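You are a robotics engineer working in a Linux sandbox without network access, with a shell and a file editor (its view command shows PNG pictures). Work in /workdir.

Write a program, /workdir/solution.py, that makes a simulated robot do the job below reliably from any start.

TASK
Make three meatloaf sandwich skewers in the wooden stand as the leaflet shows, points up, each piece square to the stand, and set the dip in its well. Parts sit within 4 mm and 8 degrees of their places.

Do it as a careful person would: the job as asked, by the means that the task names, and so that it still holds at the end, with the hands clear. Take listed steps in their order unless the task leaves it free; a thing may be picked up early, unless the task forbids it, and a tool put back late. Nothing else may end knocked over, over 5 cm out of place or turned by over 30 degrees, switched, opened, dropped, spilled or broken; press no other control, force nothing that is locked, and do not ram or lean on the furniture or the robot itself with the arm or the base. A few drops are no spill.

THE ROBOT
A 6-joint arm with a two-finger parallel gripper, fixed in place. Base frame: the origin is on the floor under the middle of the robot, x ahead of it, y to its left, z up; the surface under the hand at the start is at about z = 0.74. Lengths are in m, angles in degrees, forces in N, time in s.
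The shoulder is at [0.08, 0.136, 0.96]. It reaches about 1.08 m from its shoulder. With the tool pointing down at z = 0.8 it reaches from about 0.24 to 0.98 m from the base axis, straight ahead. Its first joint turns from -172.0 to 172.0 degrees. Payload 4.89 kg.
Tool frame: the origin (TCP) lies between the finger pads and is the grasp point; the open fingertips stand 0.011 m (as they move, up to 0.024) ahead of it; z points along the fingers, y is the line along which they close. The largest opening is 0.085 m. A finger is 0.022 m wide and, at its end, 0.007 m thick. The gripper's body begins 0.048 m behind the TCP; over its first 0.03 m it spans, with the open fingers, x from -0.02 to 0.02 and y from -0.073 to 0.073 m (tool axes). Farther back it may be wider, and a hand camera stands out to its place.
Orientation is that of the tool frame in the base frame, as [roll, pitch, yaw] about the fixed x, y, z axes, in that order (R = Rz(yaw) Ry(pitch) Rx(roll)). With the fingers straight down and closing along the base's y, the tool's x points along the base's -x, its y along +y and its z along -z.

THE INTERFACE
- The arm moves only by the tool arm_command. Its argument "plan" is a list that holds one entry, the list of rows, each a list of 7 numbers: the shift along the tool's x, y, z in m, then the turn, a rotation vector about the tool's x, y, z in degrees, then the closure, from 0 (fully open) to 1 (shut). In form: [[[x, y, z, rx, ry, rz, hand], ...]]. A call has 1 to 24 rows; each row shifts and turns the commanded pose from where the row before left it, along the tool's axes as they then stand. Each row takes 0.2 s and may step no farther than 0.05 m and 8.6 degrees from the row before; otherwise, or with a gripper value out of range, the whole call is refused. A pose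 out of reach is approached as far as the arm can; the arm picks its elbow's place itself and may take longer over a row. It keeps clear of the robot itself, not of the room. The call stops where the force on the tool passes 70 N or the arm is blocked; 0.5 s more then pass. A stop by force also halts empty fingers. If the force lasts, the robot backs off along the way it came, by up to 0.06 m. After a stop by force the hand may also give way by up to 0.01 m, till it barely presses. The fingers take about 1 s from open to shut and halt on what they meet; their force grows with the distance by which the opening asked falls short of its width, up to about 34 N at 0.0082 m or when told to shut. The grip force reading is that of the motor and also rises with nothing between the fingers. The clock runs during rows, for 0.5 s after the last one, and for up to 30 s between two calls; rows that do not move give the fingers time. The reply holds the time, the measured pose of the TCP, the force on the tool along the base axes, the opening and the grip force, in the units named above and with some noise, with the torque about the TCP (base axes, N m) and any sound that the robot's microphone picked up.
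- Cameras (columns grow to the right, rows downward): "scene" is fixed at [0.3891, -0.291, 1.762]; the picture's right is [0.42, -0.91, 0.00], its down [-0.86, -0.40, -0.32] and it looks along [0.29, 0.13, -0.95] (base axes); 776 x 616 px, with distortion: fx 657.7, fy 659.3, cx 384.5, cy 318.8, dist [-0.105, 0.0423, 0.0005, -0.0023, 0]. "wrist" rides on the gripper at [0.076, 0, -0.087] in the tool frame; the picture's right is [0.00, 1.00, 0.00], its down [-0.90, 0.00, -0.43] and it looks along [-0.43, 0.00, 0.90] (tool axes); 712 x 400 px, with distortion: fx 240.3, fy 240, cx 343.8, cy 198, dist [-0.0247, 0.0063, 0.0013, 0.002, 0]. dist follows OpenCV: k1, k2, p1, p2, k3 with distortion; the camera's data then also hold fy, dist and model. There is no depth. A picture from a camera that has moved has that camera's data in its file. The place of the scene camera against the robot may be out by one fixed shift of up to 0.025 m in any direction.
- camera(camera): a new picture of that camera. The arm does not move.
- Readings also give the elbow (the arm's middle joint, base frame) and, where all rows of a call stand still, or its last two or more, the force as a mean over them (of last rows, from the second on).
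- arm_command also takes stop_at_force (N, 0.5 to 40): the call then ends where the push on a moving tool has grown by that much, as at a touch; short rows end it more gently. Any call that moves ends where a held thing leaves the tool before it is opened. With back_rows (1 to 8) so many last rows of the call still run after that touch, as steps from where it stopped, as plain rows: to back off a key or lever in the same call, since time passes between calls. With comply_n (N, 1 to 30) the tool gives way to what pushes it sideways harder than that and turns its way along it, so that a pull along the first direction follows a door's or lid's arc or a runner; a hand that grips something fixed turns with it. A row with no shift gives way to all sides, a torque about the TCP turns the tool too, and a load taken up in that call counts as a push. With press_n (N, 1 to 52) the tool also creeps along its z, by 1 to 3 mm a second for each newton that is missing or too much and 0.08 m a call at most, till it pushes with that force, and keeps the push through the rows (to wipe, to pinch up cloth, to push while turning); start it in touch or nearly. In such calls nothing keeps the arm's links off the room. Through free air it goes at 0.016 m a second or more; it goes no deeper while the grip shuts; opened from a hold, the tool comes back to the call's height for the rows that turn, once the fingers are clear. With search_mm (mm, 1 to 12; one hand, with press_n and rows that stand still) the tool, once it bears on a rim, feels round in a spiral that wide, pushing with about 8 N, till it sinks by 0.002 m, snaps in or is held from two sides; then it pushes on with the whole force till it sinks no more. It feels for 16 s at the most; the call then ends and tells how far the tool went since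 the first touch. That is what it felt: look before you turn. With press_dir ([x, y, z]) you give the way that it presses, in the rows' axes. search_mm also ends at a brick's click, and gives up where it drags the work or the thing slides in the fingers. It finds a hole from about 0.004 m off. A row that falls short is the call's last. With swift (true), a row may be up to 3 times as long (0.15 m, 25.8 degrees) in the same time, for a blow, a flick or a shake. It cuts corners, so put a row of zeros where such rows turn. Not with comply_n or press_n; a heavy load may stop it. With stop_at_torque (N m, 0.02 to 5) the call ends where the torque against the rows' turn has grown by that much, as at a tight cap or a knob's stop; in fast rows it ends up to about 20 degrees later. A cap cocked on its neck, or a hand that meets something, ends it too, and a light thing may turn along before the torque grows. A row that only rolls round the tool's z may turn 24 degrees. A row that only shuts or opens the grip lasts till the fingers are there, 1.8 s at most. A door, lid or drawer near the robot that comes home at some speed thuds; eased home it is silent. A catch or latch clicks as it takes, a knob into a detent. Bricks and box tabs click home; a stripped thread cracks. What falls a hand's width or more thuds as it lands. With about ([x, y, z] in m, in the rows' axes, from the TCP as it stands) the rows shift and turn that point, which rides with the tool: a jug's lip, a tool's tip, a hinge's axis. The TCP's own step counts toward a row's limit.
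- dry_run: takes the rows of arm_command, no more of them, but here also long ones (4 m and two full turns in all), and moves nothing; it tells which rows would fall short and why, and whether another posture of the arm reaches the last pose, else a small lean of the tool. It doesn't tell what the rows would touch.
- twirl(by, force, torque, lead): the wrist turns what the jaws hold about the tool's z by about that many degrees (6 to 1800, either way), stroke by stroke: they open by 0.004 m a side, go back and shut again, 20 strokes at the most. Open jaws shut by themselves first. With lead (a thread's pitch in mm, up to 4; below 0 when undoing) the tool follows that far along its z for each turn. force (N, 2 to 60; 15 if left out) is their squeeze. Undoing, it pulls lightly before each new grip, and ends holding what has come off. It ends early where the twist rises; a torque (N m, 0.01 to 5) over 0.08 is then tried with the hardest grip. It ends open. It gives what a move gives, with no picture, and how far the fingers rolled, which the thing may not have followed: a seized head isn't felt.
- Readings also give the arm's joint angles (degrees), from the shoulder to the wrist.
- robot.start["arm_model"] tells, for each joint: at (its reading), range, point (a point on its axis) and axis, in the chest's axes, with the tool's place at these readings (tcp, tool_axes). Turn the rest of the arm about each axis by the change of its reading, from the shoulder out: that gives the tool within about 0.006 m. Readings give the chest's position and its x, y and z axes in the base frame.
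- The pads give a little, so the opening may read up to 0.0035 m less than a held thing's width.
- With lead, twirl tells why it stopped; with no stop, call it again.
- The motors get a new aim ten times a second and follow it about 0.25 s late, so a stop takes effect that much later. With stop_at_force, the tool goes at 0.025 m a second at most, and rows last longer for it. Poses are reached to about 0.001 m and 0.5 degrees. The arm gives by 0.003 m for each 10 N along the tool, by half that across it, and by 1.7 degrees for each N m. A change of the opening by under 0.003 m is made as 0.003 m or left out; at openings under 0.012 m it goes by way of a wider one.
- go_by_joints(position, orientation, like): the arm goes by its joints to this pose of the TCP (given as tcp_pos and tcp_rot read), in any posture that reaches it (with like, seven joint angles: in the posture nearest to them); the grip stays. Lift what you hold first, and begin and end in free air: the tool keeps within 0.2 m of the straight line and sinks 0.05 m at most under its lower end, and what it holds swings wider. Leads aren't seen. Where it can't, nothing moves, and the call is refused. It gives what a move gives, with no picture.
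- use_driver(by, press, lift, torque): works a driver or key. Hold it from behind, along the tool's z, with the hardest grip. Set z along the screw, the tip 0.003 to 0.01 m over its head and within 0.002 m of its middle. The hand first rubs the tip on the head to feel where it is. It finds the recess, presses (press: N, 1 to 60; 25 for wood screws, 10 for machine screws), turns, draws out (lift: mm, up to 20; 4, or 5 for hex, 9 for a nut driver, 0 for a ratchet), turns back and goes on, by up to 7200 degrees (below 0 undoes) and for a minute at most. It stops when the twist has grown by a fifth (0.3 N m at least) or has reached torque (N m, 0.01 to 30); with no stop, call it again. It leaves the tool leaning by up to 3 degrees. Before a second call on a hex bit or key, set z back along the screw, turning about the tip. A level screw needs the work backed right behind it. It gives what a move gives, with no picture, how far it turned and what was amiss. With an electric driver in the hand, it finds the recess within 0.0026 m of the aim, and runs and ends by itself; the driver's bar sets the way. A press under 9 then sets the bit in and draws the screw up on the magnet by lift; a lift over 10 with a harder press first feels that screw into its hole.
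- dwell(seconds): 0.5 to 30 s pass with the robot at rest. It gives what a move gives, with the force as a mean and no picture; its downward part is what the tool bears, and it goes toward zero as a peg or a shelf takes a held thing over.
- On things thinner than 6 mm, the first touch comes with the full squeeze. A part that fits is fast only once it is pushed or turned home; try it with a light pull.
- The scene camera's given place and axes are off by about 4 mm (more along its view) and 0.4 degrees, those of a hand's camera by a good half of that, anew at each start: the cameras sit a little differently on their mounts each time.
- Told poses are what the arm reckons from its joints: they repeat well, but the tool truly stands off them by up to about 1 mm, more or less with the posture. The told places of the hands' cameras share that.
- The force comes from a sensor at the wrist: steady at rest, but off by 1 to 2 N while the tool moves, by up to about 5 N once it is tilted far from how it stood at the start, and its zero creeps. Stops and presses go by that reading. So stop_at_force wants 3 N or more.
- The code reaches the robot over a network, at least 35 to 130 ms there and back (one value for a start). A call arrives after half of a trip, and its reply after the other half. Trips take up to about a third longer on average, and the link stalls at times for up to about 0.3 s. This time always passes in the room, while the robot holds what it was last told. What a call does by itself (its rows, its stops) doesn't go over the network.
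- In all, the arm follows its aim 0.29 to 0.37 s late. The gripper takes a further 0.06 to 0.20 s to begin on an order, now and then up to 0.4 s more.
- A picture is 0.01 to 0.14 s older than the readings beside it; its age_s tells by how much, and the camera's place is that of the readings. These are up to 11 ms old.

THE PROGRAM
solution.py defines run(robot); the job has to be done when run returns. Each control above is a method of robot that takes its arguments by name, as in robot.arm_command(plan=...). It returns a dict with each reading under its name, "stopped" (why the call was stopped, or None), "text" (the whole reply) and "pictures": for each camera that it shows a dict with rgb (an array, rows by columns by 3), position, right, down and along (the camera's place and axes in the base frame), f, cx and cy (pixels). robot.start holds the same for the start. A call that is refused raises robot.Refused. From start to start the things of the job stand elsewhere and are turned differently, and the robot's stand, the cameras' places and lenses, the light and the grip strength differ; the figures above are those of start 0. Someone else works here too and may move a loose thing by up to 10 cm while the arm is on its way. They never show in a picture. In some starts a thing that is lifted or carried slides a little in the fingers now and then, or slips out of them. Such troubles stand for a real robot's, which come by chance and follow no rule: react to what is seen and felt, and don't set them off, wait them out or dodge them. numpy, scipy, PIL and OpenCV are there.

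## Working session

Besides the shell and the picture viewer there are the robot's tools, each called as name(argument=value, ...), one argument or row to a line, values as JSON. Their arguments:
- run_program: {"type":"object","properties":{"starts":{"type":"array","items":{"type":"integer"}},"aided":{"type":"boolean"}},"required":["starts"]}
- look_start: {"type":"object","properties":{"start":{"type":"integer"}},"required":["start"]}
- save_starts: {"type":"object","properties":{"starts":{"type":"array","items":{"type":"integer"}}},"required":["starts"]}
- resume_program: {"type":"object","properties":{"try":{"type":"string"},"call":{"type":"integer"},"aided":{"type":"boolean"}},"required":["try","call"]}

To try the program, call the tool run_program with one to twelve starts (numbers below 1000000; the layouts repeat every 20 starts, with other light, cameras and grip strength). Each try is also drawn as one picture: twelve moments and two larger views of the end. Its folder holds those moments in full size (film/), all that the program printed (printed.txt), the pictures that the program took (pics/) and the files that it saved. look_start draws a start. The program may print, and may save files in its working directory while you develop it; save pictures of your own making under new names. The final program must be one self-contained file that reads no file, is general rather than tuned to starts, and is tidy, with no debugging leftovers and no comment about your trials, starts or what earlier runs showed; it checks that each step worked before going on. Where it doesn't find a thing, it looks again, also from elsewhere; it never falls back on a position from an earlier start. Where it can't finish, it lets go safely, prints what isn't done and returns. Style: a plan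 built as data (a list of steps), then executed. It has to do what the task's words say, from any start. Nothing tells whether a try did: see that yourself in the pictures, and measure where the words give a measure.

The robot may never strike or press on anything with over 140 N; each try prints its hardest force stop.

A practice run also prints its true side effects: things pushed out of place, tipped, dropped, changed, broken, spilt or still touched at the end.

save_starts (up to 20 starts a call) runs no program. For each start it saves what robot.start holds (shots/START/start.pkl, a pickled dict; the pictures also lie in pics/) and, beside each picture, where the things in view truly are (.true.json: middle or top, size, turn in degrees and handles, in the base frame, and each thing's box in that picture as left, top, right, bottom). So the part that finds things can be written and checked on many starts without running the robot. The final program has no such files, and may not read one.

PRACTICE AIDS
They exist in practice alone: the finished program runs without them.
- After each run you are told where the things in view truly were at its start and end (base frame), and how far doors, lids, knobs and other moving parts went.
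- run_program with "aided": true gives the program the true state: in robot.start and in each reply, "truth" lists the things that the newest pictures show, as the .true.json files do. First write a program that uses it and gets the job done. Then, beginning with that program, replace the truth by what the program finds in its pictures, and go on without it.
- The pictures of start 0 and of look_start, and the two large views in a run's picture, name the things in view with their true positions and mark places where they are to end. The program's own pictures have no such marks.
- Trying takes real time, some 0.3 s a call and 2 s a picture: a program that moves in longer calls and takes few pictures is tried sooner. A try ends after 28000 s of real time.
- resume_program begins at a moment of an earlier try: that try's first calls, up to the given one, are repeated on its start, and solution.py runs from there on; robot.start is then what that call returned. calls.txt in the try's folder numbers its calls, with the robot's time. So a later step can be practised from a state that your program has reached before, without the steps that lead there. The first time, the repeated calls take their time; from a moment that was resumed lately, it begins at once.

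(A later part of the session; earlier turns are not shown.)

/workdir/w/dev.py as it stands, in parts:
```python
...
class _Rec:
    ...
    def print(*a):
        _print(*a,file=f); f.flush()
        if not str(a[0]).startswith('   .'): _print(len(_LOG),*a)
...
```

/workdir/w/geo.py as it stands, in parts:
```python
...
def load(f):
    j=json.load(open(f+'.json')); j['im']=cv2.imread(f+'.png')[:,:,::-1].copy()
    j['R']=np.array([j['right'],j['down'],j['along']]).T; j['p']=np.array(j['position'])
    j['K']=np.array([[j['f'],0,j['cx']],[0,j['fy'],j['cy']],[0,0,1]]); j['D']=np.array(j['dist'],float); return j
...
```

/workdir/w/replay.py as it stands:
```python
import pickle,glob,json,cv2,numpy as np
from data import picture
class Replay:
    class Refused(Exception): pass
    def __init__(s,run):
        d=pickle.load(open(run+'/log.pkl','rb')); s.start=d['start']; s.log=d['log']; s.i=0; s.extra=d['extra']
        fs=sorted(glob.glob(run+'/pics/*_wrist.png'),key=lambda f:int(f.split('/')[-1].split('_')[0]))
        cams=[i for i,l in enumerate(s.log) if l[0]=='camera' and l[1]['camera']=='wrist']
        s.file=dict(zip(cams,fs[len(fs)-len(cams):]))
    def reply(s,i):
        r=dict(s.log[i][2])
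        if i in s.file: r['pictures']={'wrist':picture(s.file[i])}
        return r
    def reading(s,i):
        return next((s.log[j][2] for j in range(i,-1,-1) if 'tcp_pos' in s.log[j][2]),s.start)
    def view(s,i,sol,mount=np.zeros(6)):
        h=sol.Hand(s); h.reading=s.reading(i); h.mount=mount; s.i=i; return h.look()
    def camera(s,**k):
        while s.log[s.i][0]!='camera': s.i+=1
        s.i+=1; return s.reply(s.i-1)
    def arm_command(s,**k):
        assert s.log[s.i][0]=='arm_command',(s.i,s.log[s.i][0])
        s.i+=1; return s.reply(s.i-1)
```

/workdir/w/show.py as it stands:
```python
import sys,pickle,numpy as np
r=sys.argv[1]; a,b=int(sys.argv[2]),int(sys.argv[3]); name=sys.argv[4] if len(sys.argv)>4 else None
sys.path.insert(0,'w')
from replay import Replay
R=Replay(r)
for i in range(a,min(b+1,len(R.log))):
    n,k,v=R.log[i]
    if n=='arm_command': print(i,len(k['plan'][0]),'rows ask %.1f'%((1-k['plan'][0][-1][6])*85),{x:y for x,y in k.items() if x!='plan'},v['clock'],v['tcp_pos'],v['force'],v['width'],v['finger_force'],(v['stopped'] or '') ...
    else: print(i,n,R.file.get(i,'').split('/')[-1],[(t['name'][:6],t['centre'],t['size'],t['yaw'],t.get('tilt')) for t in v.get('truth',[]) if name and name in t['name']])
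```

```bash
cd /workdir && python3 - <<'E'
import pickle,glob
d=pickle.load(open('runs/011_start55/log.pkl','rb'))
names=set()
for n,k,v in d['log']:
    for t in v.get('truth',[]): names.add(t['name'])
print(names)
for i in (2,20,50,56,64,68,86,94,98,116,124,132,136,154,162,178):
    n,k,v=d['log'][i]
    print(i,n,[(t['name'],t['centre'],t['yaw'],t.get('tilt')) for t in v.get('truth',[]) if 'stand' in t['name'] or 'rack' in t['name'] or 'skew' in t['name']])
print(d['log'][59][2]['text'])
print(d['log'][119][2]['text'])
E
grep -h "sunk\|search" runs/011_start4*/full.txt runs/011_start58/full.txt runs/010_start40/full.txt | cut -c1-200
```

```text
{'tomato slice', 'cheese square', 'dip pot', 'cucumber slice', 'steel skewer', 'toast square', 'meatloaf square'}
2 camera [('steel skewer', [0.71, -0.082, 0.804], -90.0, 2), ('steel skewer', [0.71, -0.127, 0.804], -90.0, 2), ('steel skewer', [0.71, -0.172, 0.804], -90.0, 2)]
20 camera [('steel skewer', [0.71, -0.082, 0.804], -90.0, 2), ('steel skewer', [0.71, -0.127, 0.804], -90.0, 2), ('steel skewer', [0.71, -0.172, 0.804], -90.0, 2)]
50 camera [('steel skewer', [0.71, -0.08, 0.804], -90.0, 0), ('steel skewer', [0.71, -0.127, 0.804], -90.0, 2), ('steel skewer', [0.71, -0.172, 0.804], -90.0, 2)]
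56 camera [('steel skewer', [0.61, -0.043, 0.847], -90.0, 0), ('steel skewer', [0.71, -0.127, 0.804], -90.0, 2), ('steel skewer', [0.71, -0.172, 0.804], -90.0, 2)]
64 camera [('steel skewer', [0.612, -0.046, 0.808], -76.0, 2), ('steel skewer', [0.71, -0.127, 0.804], -90.0, 2), ('steel skewer', [0.71, -0.172, 0.804], -90.0, 2)]
68 camera [('steel skewer', [0.612, -0.046, 0.808], -76.0, 2), ('steel skewer', [0.71, -0.127, 0.804], -90.0, 2), ('steel skewer', [0.71, -0.172, 0.804], -90.0, 2)]
86 camera [('steel skewer', [0.612, -0.046, 0.808], -76.0, 2), ('steel skewer', [0.61, -0.114, 0.847], -90.0, 0), ('steel skewer', [0.71, -0.172, 0.804], -90.0, 2)]
94 camera [('steel skewer', [0.61, -0.046, 0.808], -76.0, 2), ('steel skewer', [0.611, -0.117, 0.808], -90.0, 2), ('steel skewer', [0.71, -0.172, 0.804], -90.0, 2)]
98 camera [('steel skewer', [0.61, -0.046, 0.808], -76.0, 2), ('steel skewer', [0.611, -0.117, 0.808], -90.0, 2), ('steel skewer', [0.71, -0.172, 0.804], -90.0, 2)]
116 camera [('steel skewer', [0.61, -0.046, 0.808], -76.0, 2), ('steel skewer', [0.611, -0.117, 0.808], -90.0, 2), ('steel skewer', [0.609, -0.186, 0.847], -90.0, 0)]
124 camera [('steel skewer', [0.609, -0.051, 0.808], -76.0, 3), ('steel skewer', [0.61, -0.123, 0.808], -90.0, 3), ('steel skewer', [0.711, -0.081, 0.843], -78.0, 4)]
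132 camera [('steel skewer', [0.61, -0.051, 0.808], -76.0, 3), ('steel skewer', [0.61, -0.123, 0.808], -90.0, 3), ('steel skewer', [0.712, -0.08, 0.804], -74.0, 1)]
136 camera [('steel skewer', [0.61, -0.051, 0.808], -76.0, 3), ('steel skewer', [0.61, -0.123, 0.808], -90.0, 3), ('steel skewer', [0.712, -0.08, 0.804], -74.0, 1)]
154 camera [('steel skewer', [0.61, -0.051, 0.808], -76.0, 3), ('steel skewer', [0.61, -0.123, 0.808], -90.0, 3), ('steel skewer', [0.609, -0.186, 0.846], -74.0, 0)]
162 camera [('steel skewer', [0.608, -0.056, 0.808], -75.0, 3), ('steel skewer', [0.609, -0.128, 0.808], -90.0, 3), ('steel skewer', [0.711, -0.081, 0.842], -75.0, 7)]
178 camera [('steel skewer', [0.608, -0.056, 0.808], -75.0, 3), ('steel skewer', [0.609, -0.128, 0.808], -90.0, 3), ('steel skewer', [0.747, -0.081, 0.763], -97.0, 115)]
clock: 106.0
tcp_pos: [0.6119, -0.0461, 0.827]
tcp_rot: [179.5, 0.8, 179.8]
force: [2.0, 2.9, 6.4]
mean force: [-0.65, 0.51, 7.28]
wrist_torque: [0.19, -0.16, -0.02]
width: 0.0043
finger_force: 28.4
joint angles: [-19.1, 22.7, 0.0, 113.7, 137.0, 89.2, -18.9]
elbow: [0.2171, -0.0471, 1.3521]
joints allow a turn about the tool's z of: [190.0, -150.0]
the tool went since the first touch: [0.0011, -0.003, -0.0015]
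chest position: [-0.0, 0.0, 0.9601]
chest axes: [[1.0, 0.0, 0.0001], [0.0, 1.0, -0.0001], [-0.0001, 0.0001, 1.0]]
clock: 195.5
tcp_pos: [0.6125, -0.1849, 0.8468]
tcp_rot: [-180.0, -0.1, 178.6]
force: [-1.7, 2.2, 9.3]
mean force: [-0.53, -0.32, 8.04]
wrist_torque: [0.24, -0.03, -0.01]
width: 0.0043
finger_force: 28.7
joint angles: [-31.8, 24.1, 0.0, 107.3, 131.3, 90.0, -30.4]
elbow: [0.2108, -0.0849, 1.348]
joints allow a turn about the tool's z of: [200.0, -140.0]
the tool went since the first touch: [0.0024, 0.0013, -0.0018]
chest position: [-0.0002, 0.0, 0.9601]
chest axes: [[1.0, 0.0, 0.0002], [0.0, 1.0, -0.0001], [-0.0002, 0.0001, 1.0]]
   . 101 sunk 0.0193005717597734 [ 0.0004 -0.      0.0857] [-0.1, -0.4, -0.1]
   . 131 sunk 0.019900375885304356 [0.0002 0.0003 0.0851] [0.3, 0.0, -0.2]
   . 161 sunk 0.019299544071129215 [ 0.0001 -0.0001  0.0857] [0.3, 0.3, 0.2]
   . 60 sunk 0.019095889545846623 [0.0003 0.0002 0.0859] [0.1, -0.1, 0.1]
   . 90 sunk 0.018600020651878157 [ 0.0007 -0.0001  0.0864] [0.0, 0.2, 0.4]
   . 120 sunk 0.019801500474799227 [0.0002 0.0005 0.0852] [-0.3, 0.1, 0.6]
   . 722 sunk 0.01956037029238622 [0.0002 0.0001 0.0184] [0.2, 0.0, -0.3]
   . 60 sunk 0.019199945793168305 [0.     0.0002 0.0858] [0.2, 0.8, -0.4]
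   . 90 sunk 0.01850064254515027 [-0.     -0.      0.0865] [-0.4, 0.6, -0.6]
   . 120 sunk 0.019798985055998197 [-0.0001  0.0005  0.0852] [-0.2, 0.6, -0.2]
   . 60 sunk 0.019299921641030338 [ 0.0001 -0.0004  0.0857] [0.2, -0.5, -0.1]
   . 90 sunk 0.019000639080911763 [0.0005 0.0005 0.086 ] [0.6, -0.7, 0.1]
   . 120 sunk 0.019094605996944125 [-0.0002  0.0002  0.0859] [0.7, -0.6, -0.4]
   . 60 sunk 0.019601967713050672 [-0.0001 -0.0007  0.0854] [-0.1, -0.7, 0.6]
   . 90 sunk 0.019200733964149896 [ 0.0002 -0.0001  0.0858] [-0.3, -0.9, -0.6]
   . 120 sunk 0.019702322225699676 [ 0.0002 -0.0004  0.0853] [-0.3, -0.2, 0.3]
   . 60 sunk 0.019197306406631642 [0.0001 0.0002 0.0858] [-0.1, 0.8, 0.5]
   . 90 sunk 0.01940161625378034 [0.     0.     0.0856] [-1.0, 0.5, 0.8]
   . 120 sunk 0.01889929619386732 [-0.0002  0.0004  0.0861] [0.1, 0.0, 0.2]
   . 60 sunk 0.019499568951306556 [0.0002 0.     0.0855] [0.0, -0.3, 0.1]
   . 90 sunk 0.020000669604163912 [-0.     -0.0005  0.085 ] [-0.4, -0.1, 0.0]
   . 120 sunk 0.019801959301586902 [ 0.0001 -0.0001  0.0852] [0.3, 0.4, 0.1]grep: runs/010_start40/full.txt: No such file or directory
```

```bash
cd /workdir && python3 - <<'E'
import cv2,numpy as np
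ims=[]
for f in ('068','137'):
    i=cv2.imread(f'runs/011_start55/pics/{f}_wrist.png')[100:330,250:440]
    ims.append(cv2.resize(i,None,fx=4,fy=4,interpolation=cv2.INTER_CUBIC))
cv2.imwrite('w/a.png',np.hstack(ims))
E
```

```text
(no output)
```

View /workdir/w/a.png

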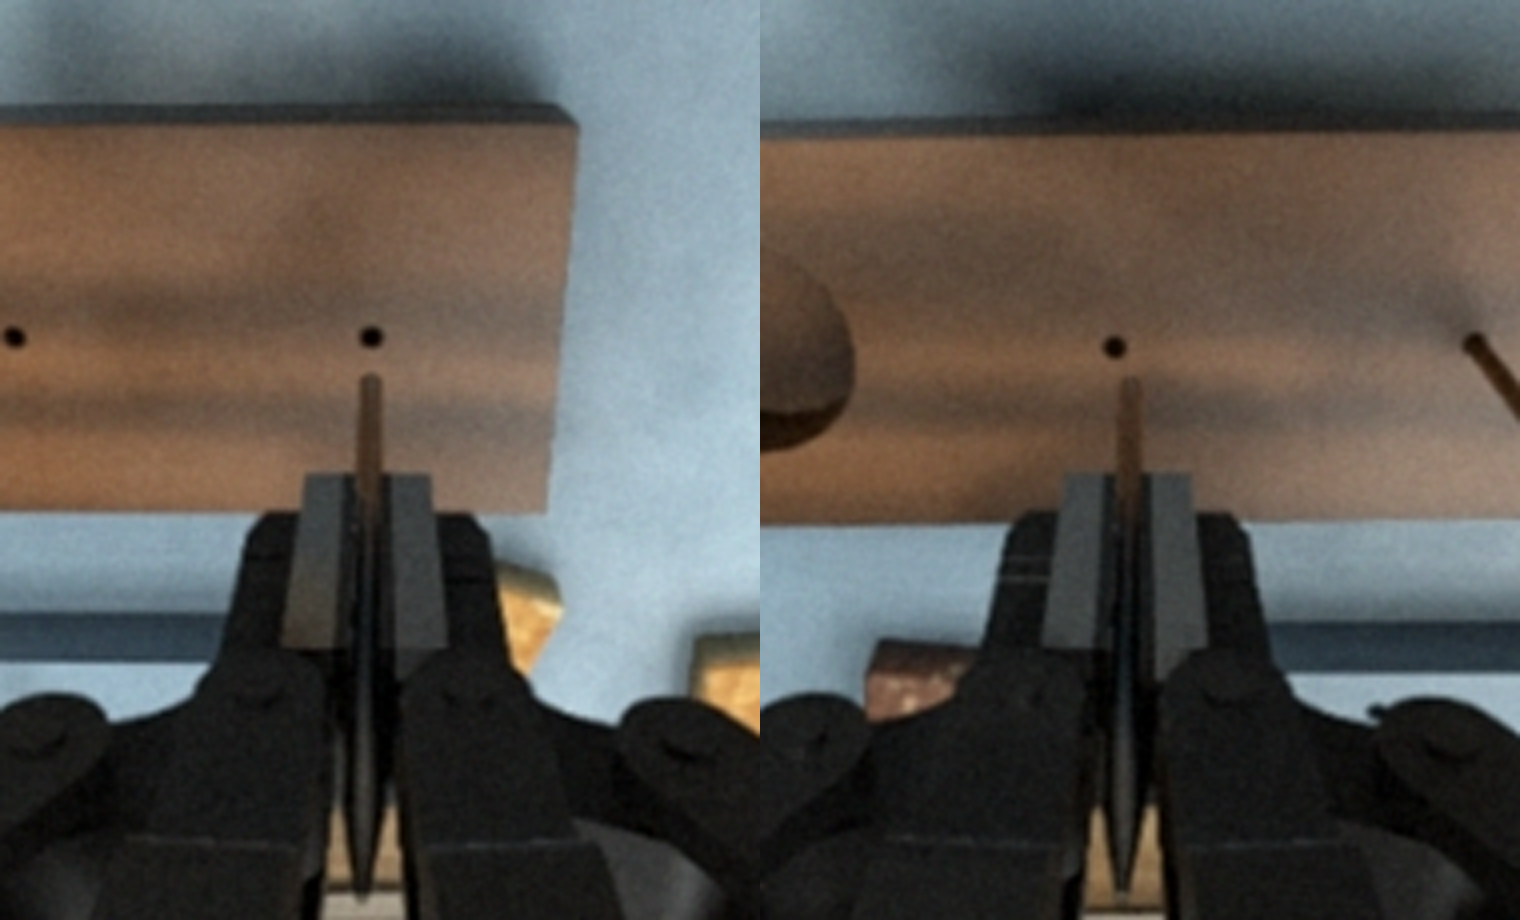

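```bash
cd /workdir && cat > w/t_err.py <<'E'
import sys,pickle,numpy as np
from scipy.spatial.transform import Rotation as Ro
np.set_printoptions(precision=2,suppress=True,linewidth=170)
r=sys.argv[1]; a,b=int(sys.argv[2]),int(sys.argv[3])
d=pickle.load(open(r+'/log.pkl','rb')); L=d['log']
def meas(v): return np.array(v['tcp_pos']),Ro.from_euler('xyz',v['tcp_rot'],degrees=True).as_matrix()
p,A=meas(d['start'])
for i,(n,k,v) in enumerate(L):
    if n!='arm_command': continue
    mv=0
    for row in k['plan'][0]:
        p=p+A@np.array(row[:3]); A=A@Ro.from_rotvec(row[3:6],degrees=True).as_matrix(); mv+=np.linalg.norm(row[:3])
    q,B=meas(v)
    if v['stopped'] or 'press_n' in k: p,A=q,B
    if a<=i<=b: print(i,len(k['plan'][0]),'mv %5.1f'%(mv*1e3),'t %.1f'%v['clock'],(q-p)*1e3,Ro.from_matrix(B@A.T).as_rotvec(degrees=True),'foot',((q+B[:,2]*.073)-(p+A[:,2]*.073))*1e3,'STOP' if v['stopped'] else '')
E
python3 w/t_err.py runs/011_start55 40 125
```

```text
41 3 mv  85.0 t 66.5 [-1.38  0.02 -1.56] [0.08 0.03 0.36] foot [-1.42  0.13 -1.56] 
43 3 mv  85.1 t 67.9 [-1.44 -0.13 -1.78] [ 0.11  0.03 -0.01] foot [-1.48  0.01 -1.78] 
45 2 mv   0.0 t 70.2 [-1.44  0.17 -1.78] [ 0.01  0.03 -0.01] foot [-1.48  0.18 -1.78] 
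46 3 mv  88.4 t 71.5 [-1.49 -0.11 -1.01] [-0.06  0.03 -0.04] foot [-1.53 -0.18 -1.01] 
47 2 mv   9.1 t 72.6 [-1.77 -0.47 -1.49] [ 0.01  0.03 -0.06] foot [-1.81 -0.45 -1.49] 
48 16 mv  72.0 t 76.5 [-1.57 -0.5  -1.42] [ 0.01  0.03 -0.06] foot [-1.61 -0.49 -1.42] 
49 2 mv   0.0 t 78.1 [-1.57 -0.4  -1.42] [ 0.01  0.03 -0.06] foot [-1.61 -0.39 -1.42] 
51 6 mv  40.0 t 80.1 [-1.43 -0.53 -1.91] [ 0.01  0.03 -0.06] foot [-1.47 -0.52 -1.91] 
53 2 mv   4.2 t 81.3 [-1.23 -0.63 -2.09] [ 0.01  0.03 -0.06] foot [-1.27 -0.62 -2.09] 
54 4 mv 107.1 t 82.7 [-1.42 -0.78 -1.18] [-0.19  0.15 -0.13] foot [-1.62 -1.02 -1.18] 
55 2 mv   2.2 t 83.8 [-1.33 -0.81 -1.12] [-0.25  0.19 -0.15] foot [-1.57 -1.13 -1.12] 
57 5 mv  15.1 t 85.6 [-1.52 -0.85 -1.5 ] [0.09 0.02 0.32] foot [-1.55 -0.72 -1.5 ] 
58 7 mv   7.0 t 87.5 [0. 0. 0.] [0. 0. 0.] foot [0. 0. 0.] STOP
59 3 mv   0.0 t 106.0 [0. 0. 0.] [0. 0. 0.] foot [0. 0. 0.] 
60 2 mv   0.0 t 107.7 [0.  0.1 0.2] [ 0.1 -0.1  0. ] foot [0.13 0.23 0.2 ] 
61 8 mv  72.0 t 110.0 [-1.  -0.5 -2.4] [-0.3  0.2  0.5] foot [-1.26 -0.87 -2.41] 
62 2 mv   7.6 t 111.1 [-0.99 -0.19 -2.61] [-0.3  0.2  0.5] foot [-1.25 -0.56 -2.61] 
63 3 mv  82.4 t 112.3 [-0.14 -0.27 -1.59] [-0.15  0.2   0.27] foot [-0.4  -0.46 -1.59] 
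65 3 mv  85.2 t 113.7 [-0.94  0.04 -2.55] [-0.25  0.23  0.27] foot [-1.24 -0.28 -2.55] 
67 3 mv  85.1 t 115.1 [-1.08  0.55 -3.06] [-0.28  0.26  0.28] foot [-1.41  0.19 -3.06] 
69 4 mv 132.0 t 116.8 [-0.65  0.24 -2.98] [-0.21  0.29  0.28] foot [-1.03 -0.03 -2.98] 
71 3 mv  85.0 t 118.2 [ 0.07 -0.11 -2.72] [-0.21  0.32  0.29] foot [-0.34 -0.38 -2.72] 
73 3 mv  85.0 t 119.6 [ 0.8   0.46 -2.18] [-0.21  0.35  0.29] foot [ 0.35  0.19 -2.18] 
75 2 mv   0.0 t 120.9 [ 0.9   0.66 -2.08] [-0.21  0.35  0.29] foot [ 0.45  0.39 -2.08] 
76 3 mv  87.9 t 122.2 [-0.08  0.76 -2.61] [-0.31  0.28  0.3 ] foot [-0.44  0.37 -2.61] 
77 2 mv   8.9 t 123.2 [-0.24  0.77 -2.52] [-0.24  0.28  0.3 ] foot [-0.6   0.47 -2.52] 
78 16 mv  72.0 t 127.1 [-0.65  0.69 -2.64] [-0.24  0.28  0.3 ] foot [-1.01  0.38 -2.65] 
79 2 mv   0.0 t 128.6 [-0.65  0.69 -2.64] [-0.24  0.28  0.3 ] foot [-1.01  0.38 -2.65] 
81 7 mv  40.1 t 130.8 [-0.9   0.81 -2.  ] [-0.24  0.28  0.3 ] foot [-1.26  0.5  -2.  ] 
83 2 mv   3.7 t 131.9 [-0.69  0.92 -2.76] [-0.24  0.38  0.3 ] foot [-1.17  0.62 -2.76] 
84 4 mv 100.7 t 133.4 [-0.38 -0.05 -1.89] [-0.24  0.59  0.32] foot [-1.13 -0.36 -1.89] 
85 2 mv   2.0 t 134.5 [-0.32 -0.04 -1.95] [-0.24  0.57  0.32] foot [-1.05 -0.34 -1.96] 
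87 5 mv  15.0 t 136.2 [-0.37 -0.14 -1.45] [-0.24  0.73  0.33] foot [-1.3  -0.44 -1.46] 
88 7 mv   7.2 t 137.9 [0. 0. 0.] [0. 0. 0.] foot [0. 0. 0.] STOP
89 3 mv   0.0 t 144.8 [0. 0. 0.] [0. 0. 0.] foot [0. 0. 0.] STOP
90 2 mv   0.0 t 146.3 [-0.1  0.   0. ] [0. 0. 0.] foot [-0.1  0.   0. ] 
91 8 mv  72.0 t 148.6 [ 0.  -0.1 -0.1] [0. 0. 0.] foot [ 0.  -0.1 -0.1] 
92 2 mv   5.7 t 149.6 [-0.4   0.2  -0.22] [0. 0. 0.] foot [-0.4   0.2  -0.22] 
93 3 mv  83.6 t 150.9 [ 0.15  0.16 -0.48] [ 0.1  -0.3   0.02] foot [ 0.54  0.28 -0.47] 
95 3 mv  85.1 t 152.3 [-0.09  0.08 -0.46] [ 0.03 -0.39  0.02] foot [ 0.41  0.11 -0.45] 
97 3 mv  85.1 t 153.7 [ 0.56 -0.   -0.18] [-0.07  0.02  0.03] foot [ 0.53 -0.09 -0.18] 
99 4 mv 116.3 t 155.3 [ 0.1   0.33 -0.17] [0.1  0.18 0.03] foot [-0.13  0.46 -0.17] 
101 3 mv  85.2 t 156.7 [-0.06 -0.11 -0.37] [-0.07 -0.23  0.03] foot [ 0.23 -0.2  -0.37] 
103 3 mv  85.1 t 158.2 [-0.17 -0.07 -0.25] [-0.1  -0.29  0.04] foot [ 0.2  -0.2  -0.25] 
105 2 mv   0.0 t 159.6 [-0.17 -0.07 -0.15] [-0.1  -0.29  0.04] foot [ 0.2  -0.2  -0.15] 
106 3 mv  88.8 t 161.7 [ 0.27  0.71 -0.04] [ 0.07 -0.05  0.04] foot [ 0.34  0.8  -0.04] 
107 2 mv   9.0 t 163.6 [ 0.48  0.82 -0.2 ] [ 0.1  -0.02  0.05] foot [ 0.5   0.95 -0.2 ] 
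108 16 mv  72.0 t 167.5 [ 0.51  0.14 -0.39] [ 0.1  -0.02  0.05] foot [ 0.53  0.26 -0.39] 
109 2 mv   0.0 t 169.1 [ 0.51  0.14 -0.29] [ 0.1  -0.02  0.05] foot [ 0.53  0.26 -0.29] 
111 7 mv  40.1 t 171.3 [ 0.31  0.21 -0.05] [ 0.1  -0.02  0.05] foot [ 0.34  0.34 -0.05] 
113 2 mv   3.9 t 172.5 [0.31 0.2  0.3 ] [ 0.1  -0.02  0.05] foot [0.34 0.33 0.3 ] 
114 4 mv 101.2 t 174.0 [ 0.57 -0.16  0.25] [ 0.18 -0.04  0.06] foot [0.62 0.06 0.25] 
115 2 mv   2.1 t 175.0 [-0.05  0.24  0.07] [ 0.21 -0.04  0.07] foot [-0.01  0.5   0.07] 
117 5 mv  15.0 t 176.8 [ 0.42  0.22 -0.5 ] [ 0.24 -0.03  0.07] foot [ 0.46  0.52 -0.5 ] 
118 7 mv   6.8 t 178.3 [0. 0. 0.] [0. 0. 0.] foot [0. 0. 0.] STOP
119 3 mv   0.0 t 195.5 [0. 0. 0.] [0. 0. 0.] foot [0. 0. 0.] 
120 4 mv  14.0 t 197.0 [ 0.7 -1.  -3.2] [0. 0. 1.] foot [ 0.7 -1.  -3.2] 
121 2 mv   9.0 t 198.1 [ 0.8  -0.8  -3.66] [-0.  -0.1  1. ] foot [ 0.93 -0.8  -3.66] 
122 5 mv 143.6 t 199.8 [-1.56  1.53 -4.32] [-0.2   0.18  1.33] foot [-1.79  1.27 -4.32] 
123 2 mv   5.2 t 200.8 [-1.97  1.86 -3.1 ] [-0.26  0.24  1.07] foot [-2.28  1.52 -3.1 ] 
125 4 mv  14.8 t 202.4 [-1.53  1.76 -3.48] [-0.12 -0.2   1.17] foot [-1.28  1.61 -3.48] 
```

```bash
cd /workdir && for s in 41 42 43 45 46 48 58; do echo == $s; grep -v "^   \." runs/011_start$s/full.txt | cut -c1-110 | uniq -c; done; python3 w/t_held.py runs/011_start42
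```

```text
== 41
      1 thread toast on skewer 3 as layer 1: the toast slipped out of the fingers
      1 thread meatloaf on skewer 3 as layer 2: the arm did not get there (None)
      6 thread tomato on skewer 1 as layer 3: the fingers did not close on the tomato
      1 Not done: thread tomato on skewer 1 as layer 3; thread cheese on skewer 2 as layer 3; thread cucumber on skewe
== 42
      1 thread toast on skewer 1 as layer 1: the piece did not go over the skewer's point
      1 thread tomato on skewer 1 as layer 3: the tomato slipped out of the fingers
      2 thread cheese on skewer 2 as layer 3: the cheese slipped out of the fingers
      1 The three skewers and the dip are in the stand.
== 43
      5 thread tomato on skewer 1 as layer 3: the fingers did not close on the tomato
      1 thread tomato on skewer 1 as layer 3: the tomato is not where it was
      1 Not done: thread tomato on skewer 1 as layer 3; thread cheese on skewer 2 as layer 3; thread cucumber on skewe
== 45
      6 thread tomato on skewer 1 as layer 3: the fingers did not close on the tomato
      1 Not done: thread tomato on skewer 1 as layer 3; thread cheese on skewer 2 as layer 3; thread cucumber on skewe
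== 46
      3 thread meatloaf on skewer 3 as layer 2: the arm did not get there (None)
      2 thread meatloaf on skewer 3 as layer 2: no meatloaf can be seen or reached
      1 thread meatloaf on skewer 3 as layer 2: the arm did not get there (None)
      1 Not done: thread meatloaf on skewer 3 as layer 2; thread tomato on skewer 1 as layer 3; thread cheese on skewe
== 48
      1 thread meatloaf on skewer 1 as layer 2: the meatloaf is not where it was
      6 thread tomato on skewer 1 as layer 3: the fingers did not close on the tomato
      1 Not done: thread tomato on skewer 1 as layer 3; thread cheese on skewer 2 as layer 3; thread cucumber on skewe
== 58
      1 thread toast on skewer 2 as layer 1: the toast is not where it was
      6 thread tomato on skewer 1 as layer 3: the fingers did not close on the tomato
      1 Not done: thread tomato on skewer 1 as layer 3; thread cheese on skewer 2 as layer 3; thread cucumber on skewe
runs/011_start42
steel    [  4.   4. 105.] ask 0.0 w 4.5 F 39.2 | 50 [-0.4  0.8 20.8] t0 | 52 [-1.   1.  20.4] t0 | 56 [-0.5  0.6 20.5] t0
steel    [  4.   4. 105.] ask 0.0 w 4.5 F 39.0 | 80 [-0.6  1.6 20. ] t0 | 82 [-0.5  1.5 19.4] t0 | 86 [-0.4  0.7 19.3] t0
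steel    [  4.   4. 105.] ask 0.0 w 4.5 F 38.5 | 110 [-0.8  1.3 20.1] t0 | 112 [-1.1  1.4 19.5] t0 | 116 [-1.4  0.6 19.8] t0
toast    [46. 46. 14.] ask 43.3 w 44.5 F 5.4 | 140 [-0.4  0.9 18.8] t0 | 142 [-0.6  0.6 18.7] t0 | 145 [-1.1  0.  19.5] t0
toast    [46. 46. 14.] ask 43.3 w 44.5 F 4.7 | 173 [-0.9  0.5 19.3] t0 | 175 [-1.   0.3 19.4] t0 | 178 [-1.2  0.  19. ] t0 | 182 [-1.  -0.1 19.3] t0
toast    [46. 46. 14.] ask 43.3 w 44.5 F 4.6 | 205 [-1.   0.9 18.3] t0 | 207 [-1.1  0.9 18.5] t0 | 210 [-1.4 -0.3 18.7] t0 | 214 [-1.5 -0.3 18.9] t0
toast    [46. 46. 14.] ask 43.3 w 44.5 F 4.5 | 255 [-1.2  0.2 18.1] t0 | 257 [-1.4  1.1 18.4] t0 | 260 [-0.5  1.  18.5] t0 | 264 [-0.6  0.5 18.1] t0
meatloaf [45. 45. 16.] ask 42.3 w 44.0 F 5.3 | 287 [-1.2  0.1 17.3] t0 | 289 [-1.4  0.  17.6] t0 | 292 [-1.2 -0.5 17.4] t0 | 296 [-0.9 -0.2 17.5] t0
meatloaf [45. 45. 16.] ask 42.3 w 44.0 F 5.5 | 319 [-1.4  0.  18.4] t0 | 321 [-1.4 -0.3 19. ] t0 | 324 [-1.2 -0.7 18.4] t0 | 328 [-1.  -0.5 18.3] t0
meatloaf [45. 45. 16.] ask 42.3 w 44.0 F 4.1 | 351 [-1.1  0.3 16.8] t0 | 353 [-1.3  0.  17.4] t0 | 356 [-1.2 -0.7 17. ] t0 | 360 [-1.3 -0.3 16.6] t0
 DROP@386 | 387 [-0.7  0.9 18.2] t0 | 389 [ 0.2  1.  18.5] t0 | 392 [ 0.9  0.9 21.3] t0 | 396 [ 1.2  0.4 23.4] t1
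cheese   [47. 47. 10.] ask 44.9 w 46.4 F 5.1 | 434 [-1.   1.1 17.7] t0 | 436 [-0.9  1.1 17.4] t0 DROP@438
cheese   [47. 47. 10.] ask 44.9 w 46.4 F 5.4 | 475 [-0.8  0.6 18.7] t0 | 477 [-1.  1. 19.] t0 DROP@479
cheese   [47. 47. 10.] ask 44.9 w 46.4 F 6.2 | 516 [-1.1  0.9 19.1] t25 | 518 [ 0.1  1.3 18.7] t25 | 521 [-0.1  0.2 18.7] t2 | 525 [ 0.5  0.  18.5] t2
cucumber [45. 43. 10.] ask 42.1 w 43.2 F 3.3 | 548 [-1.4  0.7 19.3] t0 | 550 [-1.5  0.7 19.7] t0 | 553 [-1.1 -0.5 19.1] t0 | 557 [-1.6 -0.3 19.5] t0
toast    [46. 46. 14.] ask 43.3 w 44.5 F 4.9 | 580 [ 0.3  0.3 19. ] t0 | 582 [ 0.3  1.3 18.8] t0 | 585 [-0.8 -0.3 18.9] t0 | 589 [-0.5 -0.5 18.7] t0
toast    [46. 46. 14.] ask 43.3 w 44.5 F 5.5 | 630 [-1.1  0.6 18.8] t24 | 632 [-0.7  0.4 18. ] t24 | 635 [-1.  -0.  19.1] t3 | 639 [-1.1 -0.5 18.7] t3
toast    [46. 46. 14.] ask 43.3 w 44.8 F 4.9 | 680 [ 0.5  0.3 18.8] t0 | 682 [ 0.1  0.8 18.9] t0 | 685 [ 1.4  0.3 18.4] t0 | 689 [ 0.1  0.4 18.5] t0
dip      [45. 45. 38.] ask 42.5 w 44.5 F 16.0 | 712 [-0.9  0.8 26.4] t0 | 714 [-0.8  0.8 26.4] t0 | 718 [ 0.4  0.2 26.2] t0
```

```bash
cd /workdir && python3 w/show.py runs/011_start42 140 152 toast | cut -c1-330; echo; python3 w/show.py runs/011_start42 383 397 tomato| cut -c1-260; echo; python3 w/show.py runs/011_start42 434 441 cheese| cut -c1-260;  python3 w/show.py runs/011_start42 476 482 cheese| cut -c1-260; grep -n "toast slipped" -B8 runs/011_start41/full.txt | cut -c1-200
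```

```text
140 camera 167_wrist.png [('toast ', [0.557, 0.005, 0.759], [0.046, 0.046, 0.014], 98.0, 0), ('toast ', [0.503, -0.121, 0.759], [0.046, 0.046, 0.014], -21.0, 0), ('toast ', [0.67, 0.026, 0.759], [0.046, 0.046, 0.014], 107.0, 0), ('toast ', [0.582, 0.071, 0.759], [0.046, 0.046, 0.014], 100.0, 0), ('toast ', [0.492, 0.087, 0.759],
141 4 rows ask 43.3 {} 198.6 [0.4915, 0.0863, 0.8097] [-0.1, 0.1, -0.2] 0.0445 5.8  {}
142 camera 169_wrist.png [('toast ', [0.557, 0.005, 0.759], [0.046, 0.046, 0.014], 98.0, 0), ('toast ', [0.503, -0.121, 0.759], [0.046, 0.046, 0.014], -21.0, 0), ('toast ', [0.67, 0.026, 0.759], [0.046, 0.046, 0.014], 107.0, 0), ('toast ', [0.582, 0.071, 0.759], [0.046, 0.046, 0.014], 100.0, 0), ('toast ', [0.492, 0.087, 0.791],
143 4 rows ask 43.3 {} 200.4 [0.491, 0.0864, 0.9024] [-0.1, 0.3, -0.4] 0.0445 4.8  {}
144 13 rows ask 43.3 {} 203.7 [0.6081, -0.095, 0.9025] [-0.3, 0.1, -0.2] 0.0445 5.4  {}
145 camera 172_wrist.png [('toast ', [0.557, 0.005, 0.759], [0.046, 0.046, 0.014], 98.0, 0), ('toast ', [0.503, -0.121, 0.759], [0.046, 0.046, 0.014], -21.0, 0), ('toast ', [0.67, 0.026, 0.759], [0.046, 0.046, 0.014], 107.0, 0), ('toast ', [0.582, 0.071, 0.759], [0.046, 0.046, 0.014], 100.0, 0), ('toast ', [0.608, -0.094, 0.883]
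146 4 rows ask 43.3 {} 205.4 [0.6085, -0.0941, 0.8899] [0.0, 0.2, 0.1] 0.0445 5.4  {}
147 9 rows ask 43.3 {'stop_at_force': 3.5} 207.3 [0.6091, -0.0941, 0.8863] [0.1, 0.1, 0.1] 0.0445 5.7 stopped in row 7: the force on the tool changed by as much as was aske {}
148 9 rows ask 43.3 {} 209.9 [0.6089, -0.094, 0.9148] [0.0, 0.0, -0.2] 0.0445 5.4  {}
149 5 rows ask 43.3 {} 211.7 [0.5035, -0.2138, 0.9155] [-0.1, 0.1, 0.1] 0.0445 5.3  {}
150 4 rows ask 43.3 {} 213.2 [0.5045, -0.2142, 0.8099] [-0.2, -0.1, 0.2] 0.0445 5.4  {}
151 6 rows ask 43.3 {'stop_at_force': 3.5} 215.1 [0.5049, -0.2148, 0.79] [0.1, -0.1, 0.3] 0.0445 5.3  {}
152 11 rows ask 43.3 {'stop_at_force': 3.5} 218.1 [0.5043, -0.2143, 0.7777] [-0.4, 0.1, -0.1] 0.0445 5.2  {}

383 2 rows ask 50.0 {} 564.5 [0.6401, -0.6569, 0.7639] [0.1, -0.2, -0.1] 0.0499 0.1  {}
384 2 rows ask 41.8 {} 566.2 [0.6401, -0.6569, 0.7637] [0.1, -0.5, 1.1] 0.0403 1.9  {}
385 2 rows ask 50.0 {} 567.8 [0.6401, -0.6569, 0.7637] [-0.1, -0.3, -0.3] 0.0504 0.1  {}
386 2 rows ask 40.8 {} 569.7 [0.6401, -0.6567, 0.7632] [0.0, -0.5, -0.4] 0.0416 2.7 stopped in row 2: the held thing left the tool; the commanded pose is  {}
387 camera 433_wrist.png [('tomato', [0.641, -0.656, 0.745], [0.047, 0.045, 0.01], -159.0, 0)]
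388 4 rows ask 40.8 {} 571.4 [0.6399, -0.656, 0.7945] [-0.1, -0.1, -0.4] 0.0416 2.4  {}
389 camera 435_wrist.png [('tomato', [0.64, -0.655, 0.776], [0.047, 0.045, 0.01], -159.0, 0)]
390 4 rows ask 40.8 {} 573.2 [0.6399, -0.6562, 0.9011] [-0.1, -0.2, -0.2] 0.0413 2.0  {}
391 14 rows ask 40.8 {} 576.7 [0.611, -0.0939, 0.9003] [0.0, 0.1, -0.4] 0.0413 1.7  {}
392 camera 438_wrist.png [('tomato', [0.612, -0.093, 0.879], [0.047, 0.045, 0.01], 126.0, 0)]
393 4 rows ask 40.8 {} 578.4 [0.6101, -0.0953, 0.8873] [0.1, 0.3, 0.1] 0.0413 2.5  {}
394 9 rows ask 40.8 {'stop_at_force': 3.5} 581.0 [0.6103, -0.0954, 0.8787] [-0.1, 0.0, 0.1] 0.0416 2.7  {}
395 3 rows ask 40.8 {'stop_at_force': 3.5} 582.4 [0.6105, -0.0953, 0.8754] [0.0, 0.0, -0.3] 0.0413 1.1  {}
396 camera 443_wrist.png [('tomato', [0.611, -0.094, 0.852], [0.047, 0.045, 0.01], 126.0, 1)]
397 8 rows ask 40.8 {} 584.9 [0.6102, -0.0952, 0.9007] [0.4, 0.0, 0.0] 0.0408 0.1  {}

434 camera 482_wrist.png [('cheese', [0.744, -0.513, 0.757], [0.047, 0.047, 0.01], -84.0, 0)]
435 4 rows ask 44.9 {} 640.7 [0.7432, -0.5142, 0.8074] [-0.2, 0.1, -0.2] 0.0464 5.2  {}
436 camera 484_wrist.png [('cheese', [0.744, -0.513, 0.79], [0.047, 0.047, 0.01], -84.0, 0)]
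437 4 rows ask 44.9 {} 642.5 [0.7432, -0.5142, 0.8993] [0.4, 0.0, -0.3] 0.0464 5.4  {}
438 13 rows ask 44.9 {} 644.4 [0.6737, -0.3332, 0.8992] [-0.1, -0.2, 0.1] 0.0448 0.0 stopped in row 7: the held thing left the tool; the commanded pose is  {}
439 2 rows ask 44.9 {} 645.6 [0.6737, -0.3332, 0.9052] [-0.2, 0.1, -0.4] 0.0448 0.1  {}
440 8 rows ask 44.9 {} 648.0 [0.6252, -0.2505, 0.9056] [0.3, -0.5, 0.2] 0.0448 0.1  {}
441 camera 490_wrist.png [('cheese', [0.699, -0.396, 0.757], [0.047, 0.047, 0.01], -56.0, 0)]
476 4 rows ask 44.9 {} 702.7 [0.6986, -0.3974, 0.808] [0.3, 0.0, -0.6] 0.0464 5.4  {}
477 camera 527_wrist.png [('cheese', [0.699, -0.396, 0.789], [0.047, 0.047, 0.01], -55.0, 0)]
478 4 rows ask 44.9 {} 704.4 [0.6986, -0.3971, 0.901] [0.3, -0.1, -0.1] 0.0464 5.0  {}
479 9 rows ask 44.9 {} 706.0 [0.6499, -0.2719, 0.9013] [0.3, -0.2, 0.2] 0.0448 0.0 stopped in row 5: the held thing left the tool; the commanded pose is  {}
480 2 rows ask 44.9 {} 707.2 [0.6501, -0.2721, 0.9056] [-0.2, 0.0, 0.1] 0.0448 0.1  {}
481 10 rows ask 44.9 {} 709.9 [0.6254, -0.2513, 0.9053] [0.0, -0.2, 0.3] 0.0448 0.1  {}
482 camera 532_wrist.png [('cheese', [0.677, -0.329, 0.77], [0.047, 0.047, 0.01], -44.0, 25)]
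53-   . 390 look_everywhere 11 ['cucumber']
54-   . 410 look_everywhere 10 ['cucumber']
55-   . 415 take toast [0.5491 0.0362 0.766 ] yaw 29.5 tilt 0.0 heading 29.5 lean 0.0 open 58.0 merit 5.9
56-   . 419 lies_as_known (array([ 0.    , -0.0625,  0.    ]), array([0.6148]))
57-   . 422 grip toast 43.3 0.0448 3.4 [-0.7, 0.5, 0.8]
58-   . 423 load toast [ 0.5412  0.     10.3725] [-0.1562  0.1563 -0.0003] 3.4
59-   . 425 load toast [ 0.3849  0.1563 10.3722] [-0.    -0.125  0.   ] 2.9
60-   . 426 stopped stopped in row 4: the held thing left the tool; the commande [-0.4, -0.4, -1.1] [0.5491 0.0365 0.9006] 0.0435 0.0
61:thread toast on skewer 3 as layer 1: the toast slipped out of the fingers
```

```bash
cd /workdir && python3 - <<'E'
import pickle,glob,numpy as np,os
for r in sorted(glob.glob('runs/0*')):
    if not os.path.exists(r+'/log.pkl'): continue
    d=pickle.load(open(r+'/log.pkl','rb')); L=d['log']
    held=0; t0=None; dist=0; out=[]; prev=None; tot={}
    for i,(n,k,v) in enumerate(L):
        if n!='arm_command': continue
        ask=(1-k['plan'][0][-1][6])*85
        mv=sum(np.linalg.norm(x[:3]) for x in k['plan'][0])
        holding=prev is not None and prev['finger_force']>1.0 and prev['width']*1e3>ask+.3
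        if holding and mv>0:
            key='skewer' if ask<10 else 'food'
            a=tot.setdefault(key,[0,0]); a[0]+=np.linalg.norm(np.array(v['tcp_pos'])-prev['tcp_pos']); a[1]+=len(k['plan'][0])*.2
        if v.get('stopped') and 'left' in v['stopped'] and mv>0: out.append((i,round(ask,1),round(mv*1e3),prev['finger_force'],v['stopped'][11:17],prev['tcp_pos'][2],v['tcp_pos'][2]))
        prev=v
    print(r,len(L),{k:np.round(x,1).tolist() for k,x in tot.items()},out)
E
```

```text
runs/008_start31 134 {} []
runs/008_start33 143 {} []
runs/009_start40 661 {'skewer': [0.6, 21.6], 'food': [5.5, 143.6]} [(389, 44.3, 32, 6.6, 'row 4:', 0.7751, 0.8063)]
runs/009_start51 310 {'skewer': [0.6, 21.0], 'food': [2.3, 60.4]} []
runs/009_start53 409 {'skewer': [0.6, 20.4], 'food': [2.7, 72.6]} []
runs/011_start41 1372 {'skewer': [0.6, 20.8], 'food': [3.3, 70.0]} [(425, 43.3, 92, 2.9, 'row 4:', 0.8086, 0.9006)]
runs/011_start42 733 {'skewer': [0.6, 21.2], 'food': [7.2, 157.4]} [(438, 44.9, 376, 5.4, 'row 7:', 0.8993, 0.8992), (479, 44.9, 251, 5.0, 'row 5:', 0.901, 0.9013)]
runs/011_start43 465 {'skewer': [0.6, 20.6], 'food': [2.7, 68.2]} []
runs/011_start45 472 {'skewer': [0.6, 20.6], 'food': [2.8, 69.4]} []
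runs/011_start46 521 {'skewer': [0.6, 20.8], 'food': [2.5, 58.0]} []
runs/011_start48 512 {'skewer': [0.6, 20.8], 'food': [2.9, 69.8]} []
runs/011_start55 231 {'skewer': [1.5, 36.0]} []
runs/011_start58 486 {'skewer': [0.6, 20.8], 'food': [2.7, 68.6]} []
```

```bash
cd /workdir && sed -n 1,50p runs/011_start42/full.txt | cut -c1-220; python3 w/show.py runs/011_start42 145 145 skewer;  python3 w/show.py runs/011_start42 178 182 skewer; python3 w/show.py runs/011_start42 68 68 skewer
```

```text
   . 0 STEP find the stand 0.0
   . 21 stand [ 0.6093 -0.2058  0.7755] -0.03590095516807749 [-0.3895  0.0168 -0.2001] [-0.268  -0.0315  0.3222]
   . 21 STEP find the rack and the parts 26.0
   . 38 rack score 0.5491137960332242 [np.float64(0.406910717598777)]
   . 38 stock 13 [] [-0.0286  0.0211] [ 0.1005  0.029  -0.004 ]
   . 38 STEP stand skewer 1 in its hole 46.9
   . 45 shaft [-0.4  0.4] [ 0.5157 -1.547 ] [0.4049 0.3725 0.5263] [0.4072 0.3863 0.5276]
   . 50 grip 0.0045 39.2 [0.0, 0.0, 0.6]
   . 60 sunk 0.019095889545846623 [0.0003 0.0002 0.0859] [0.1, -0.1, 0.1]
   . 69 shaft [-0.4  0. ] [ 0.     -0.3438] [0.403  0.5354 0.5345] [0.4071 0.5458 0.5399]
   . 69 STEP stand skewer 2 in its hole 103.7
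   . 75 shaft [-0.8  0.4] [ 0.3438 -1.7189] [0.4895 0.3959 0.4204] [0.4913 0.3965 0.4227]
   . 80 grip 0.0045 39.0 [-0.3, 1.5, 0.2]
   . 90 sunk 0.018600020651878157 [ 0.0007 -0.0001  0.0864] [0.0, 0.2, 0.4]
   . 99 shaft [ 0.8 -0.8] [-1.7189  0.1719] [0.5439 0.544  0.4092] [0.5439 0.5445 0.4168]
   . 99 STEP stand skewer 3 in its hole 140.4
   . 105 shaft [-0.8  0.4] [ 0.    -1.547] [0.4405 0.3647 0.4801] [0.4467 0.368  0.4809]
   . 110 grip 0.0045 38.5 [0.1, 1.3, 0.3]
   . 120 sunk 0.019801500474799227 [0.0002 0.0005 0.0852] [-0.3, 0.1, 0.6]
   . 129 shaft [0.4 0. ] [-1.2032  0.    ] [0.4013 0.5122 0.5256] [0.4046 0.518  0.5308]
   . 129 STEP thread toast on skewer 1 as layer 1 178.8
   . 133 take toast [0.4916 0.0864 0.7659] yaw 6.0 tilt 0.0 heading 6.0 lean 0.0 open 58.0 merit 6.0
   . 137 lies_as_known (array([ 0.125 , -0.0937,  0.    ]), array([0.5465]))
   . 140 grip toast 43.3 0.0445 5.4 [-0.4, 0.1, 0.6]
   . 141 load toast [ 0.0875  0.     11.926 ] [-0.4062 -0.1562 -0.    ] 5.4
   . 143 load toast [-0.3188 -0.1562 11.926 ] [ 0.1562 -0.0937 -0.    ] 5.8
   . 146 load toast [-0.1625 -0.25   11.926 ] [0.375  0.5625 0.    ] 5.4
   . 148 stopped stopped in row 7: the force on the tool changed by as much a [0.1, 0.1, 0.1] [ 0.6091 -0.0941  0.8863] 0.0445 5.7
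thread toast on skewer 1 as layer 1: the piece did not go over the skewer's point
   . 149 lay_at toast [ 0.5038 -0.2148  0.7655]
   . 162 fit_stacked toast [-1.6969  1.1906 -0.0281] -33.1640625 0.13 [ 0.2508 -0.1941] 0.36
   . 162 shaft [ 0.4 -0.8] [ 2.4064 -0.1719] [0.5348 0.5478 0.4032] [0.5384 0.5495 0.4045]
   . 162 STEP thread toast on skewer 1 as layer 1 229.3
   . 166 take toast [ 0.504  -0.2143  0.7654] yaw 0.5 tilt 0.0 heading 0.5 lean 0.0 open 58.0 merit 6.0
   . 170 lies_as_known (array([0.1875, 0.0625, 0.    ]), array([0.5999]))
   . 173 grip toast 43.3 0.0445 4.7 [0.0, 0.1, 0.5]
   . 174 load toast [ 0.1307  0.     12.8603] [-0.5    -0.1875  0.    ] 4.7
   . 176 load toast [-0.3693 -0.1875 12.8603] [-0.0313 -0.2813  0.    ] 4.6
   . 179 load toast [-0.4006 -0.4688 12.8603] [-0.125   0.6875  0.    ] 4.5
   . 183 load toast [-0.5256  0.2187 12.8603] [ 0.1875 -0.0625  0.    ] 4.2
   . 185 release [ 0.1157 -0.5056 12.9727] [-0.2, 0.2, 0.3]
   . 194 fit_stacked toast [ 0.5625 -0.5813 -0.5812] 0.1875 0.62 [ 0.2509 -0.4713] 0.08
   . 194 shaft [ 0.4 -0.4] [0.5157 0.    ] [0.4317 0.4523 0.3286] [0.4504 0.4536 0.3385]
   . 194 STEP thread toast on skewer 2 as layer 1 276.9
   . 198 take toast [0.6693 0.025  0.7657] yaw 17.5 tilt 0.0 heading 17.5 lean 0.0 open 58.0 merit 5.9
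   . 202 lies_as_known (array([ 0.4375, -0.25  ,  0.    ]), array([0.5819]))
   . 205 grip toast 43.3 0.0445 4.6 [-0.2, -0.2, 0.4]
   . 206 load toast [-0.0152  0.     11.6442] [-0.5625 -0.125   0.002 ] 4.6
   . 208 load toast [-0.5777 -0.125  11.6462] [ 0.25    0.1875 -0.0009] 4.5
   . 211 load toast [-0.3277  0.0625 11.6453] [-0.0625  0.      0.0002] 4.1
145 camera 172_wrist.png [('steel ', [0.612, -0.093, 0.808], [0.004, 0.004, 0.105], -90.0, 2), ('steel ', [0.61, -0.165, 0.808], [0.004, 0.004, 0.105], -89.0, 2), ('steel ', [0.61, -0.237, 0.808], [0.004, 0.004, 0.105], -91.0, 1)]
178 camera 209_wrist.png [('steel ', [0.612, -0.093, 0.808], [0.004, 0.004, 0.105], -90.0, 2), ('steel ', [0.61, -0.165, 0.808], [0.004, 0.004, 0.105], -89.0, 2), ('steel ', [0.61, -0.237, 0.808], [0.004, 0.004, 0.105], -91.0, 1)]
179 4 rows ask 43.3 {} 255.7 [0.6139, -0.0961, 0.8905] [0.1, 0.2, 0.3] 0.0445 4.4  {}
180 9 rows ask 43.3 {'stop_at_force': 3.5} 258.3 [0.6141, -0.096, 0.882] [0.4, -0.1, 0.2] 0.0445 4.2  {}
181 5 rows ask 43.3 {'stop_at_force': 3.5} 260.0 [0.6139, -0.0961, 0.8743] [0.0, 0.3, -0.1] 0.0445 4.2  {}
182 camera 214_wrist.png [('steel ', [0.612, -0.093, 0.808], [0.004, 0.004, 0.105], -90.0, 2), ('steel ', [0.61, -0.165, 0.808], [0.004, 0.004, 0.105], -89.0, 2), ('steel ', [0.61, -0.237, 0.808], [0.004, 0.004, 0.105], -91.0, 1)]
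68 camera 084_wrist.png [('steel ', [0.609, -0.093, 0.808], [0.004, 0.004, 0.105], -90.0, 1), ('steel ', [0.71, -0.176, 0.804], [0.004, 0.004, 0.105], -90.0, 2), ('steel ', [0.71, -0.221, 0.804], [0.004, 0.004, 0.105], -90.0, 2)]
```

```bash
cd /workdir && grep -n "did not get there" -B6 runs/011_start46/full.txt | cut -c1-200; grep -n "did not get there" -B8 runs/011_start41/full.txt | cut -c1-200
```

```text
72-   . 278 load meatloaf [ 0.9662  0.5937 10.5747] [-0.125   0.0313  0.0002] 4.3
73-   . 280 release [-0.2018 -0.4476  0.9365] [-0.1, -0.6, -0.1]
74-   . 289 fit_stacked meatloaf [-0.3094 -0.6    -1.4906] 0.75 0.6 [ 0.3178 -0.2054] 0.02
75-   . 289 shaft [ 0.  -0.4] [-2.2345 -1.2032] [0.4018 0.35   0.3176] [0.4056 0.3712 0.3274]
76-   . 289 STEP thread meatloaf on skewer 3 as layer 2 388.5
77-   . 293 take meatloaf [ 0.7965 -0.5849  0.7623] yaw 40.5 tilt 12.9 heading -49.5 lean 20.0 open 57.0 merit 3.8
78:thread meatloaf on skewer 3 as layer 2: the arm did not get there (None)
79-   . 301 fit_stacked meatloaf [-3.   0.3 -5.4] 2.25 0.55 [ 0.2874 -0.5344] 0.31
80-   . 301 shaft [ 0.8 -0.4] [-1.0313  0.6875] [0.3823 0.3528 0.3956] [0.387  0.3712 0.3972]
81-   . 301 STEP thread meatloaf on skewer 3 as layer 2 407.5
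82-   . 318 look_everywhere 9 []
83-   . 323 take meatloaf [ 0.7965 -0.5846  0.7626] yaw 40.2 tilt 12.1 heading -49.8 lean 20.0 open 57.0 merit 3.8
84:thread meatloaf on skewer 3 as layer 2: the arm did not get there (None)
85-   . 331 fit_stacked meatloaf [-2.7  0.3 -6. ] 2.25 0.57 [ 0.2921 -0.5377] 0.32
86-   . 331 shaft [0.8 0. ] [-1.2032  0.1719] [0.402  0.4666 0.375 ] [0.4118 0.4677 0.3893]
87-   . 331 STEP thread meatloaf on skewer 3 as layer 2 456.6
88-   . 348 look_everywhere 8 []
89-   . 353 take meatloaf [ 0.796  -0.5848  0.7629] yaw 40.8 tilt 12.9 heading -49.2 lean 20.0 open 57.0 merit 3.8
90:thread meatloaf on skewer 3 as layer 2: the arm did not get there (None)
--
104-thread meatloaf on skewer 3 as layer 2: no meatloaf can be seen or reached
105-   . 491 fit_stacked meatloaf [-2.7  0.3 -6. ] 2.25 0.55 [ 0.2905 -0.5368] 0.32
106-   . 491 shaft [ 0.4 -0.4] [-0.5157  0.6875] [0.367  0.4789 0.4155] [0.3775 0.4831 0.4209]
107-   . 491 STEP thread meatloaf on skewer 3 as layer 2 740.7
108-   . 508 look_everywhere 8 []
109-   . 513 take meatloaf [ 0.7963 -0.5848  0.7626] yaw 41.2 tilt 11.0 heading -48.8 lean 20.0 open 57.0 merit 3.8
110:thread meatloaf on skewer 3 as layer 2: the arm did not get there (None)
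101-   . 691 load meatloaf [0.3625 0.3438 9.965 ] [-0.1562 -0.3125 -0.0003] 3.4
102-   . 695 load meatloaf [0.2062 0.0313 9.9647] [0.2187 0.     0.0004] 3.3
103-   . 697 release [0.3297 0.009  0.6848] [-0.4, 0.2, -0.9]
104-   . 706 fit_stacked meatloaf [ 0.6563 -0.375  -0.9938] -0.328125 0.6 [ 0.3285 -0.2336] 0.03
105-   . 706 shaft [ 0.4 -0.4] [-2.0626 -1.3751] [0.3955 0.4183 0.3666] [0.3976 0.428  0.373 ]
106-   . 706 STEP thread meatloaf on skewer 3 as layer 2 1316.3
107-   . 723 look_everywhere 7 ['cucumber']
108-   . 744 look_everywhere 8 ['cucumber']
109:thread meatloaf on skewer 3 as layer 2: the arm did not get there (None)
```

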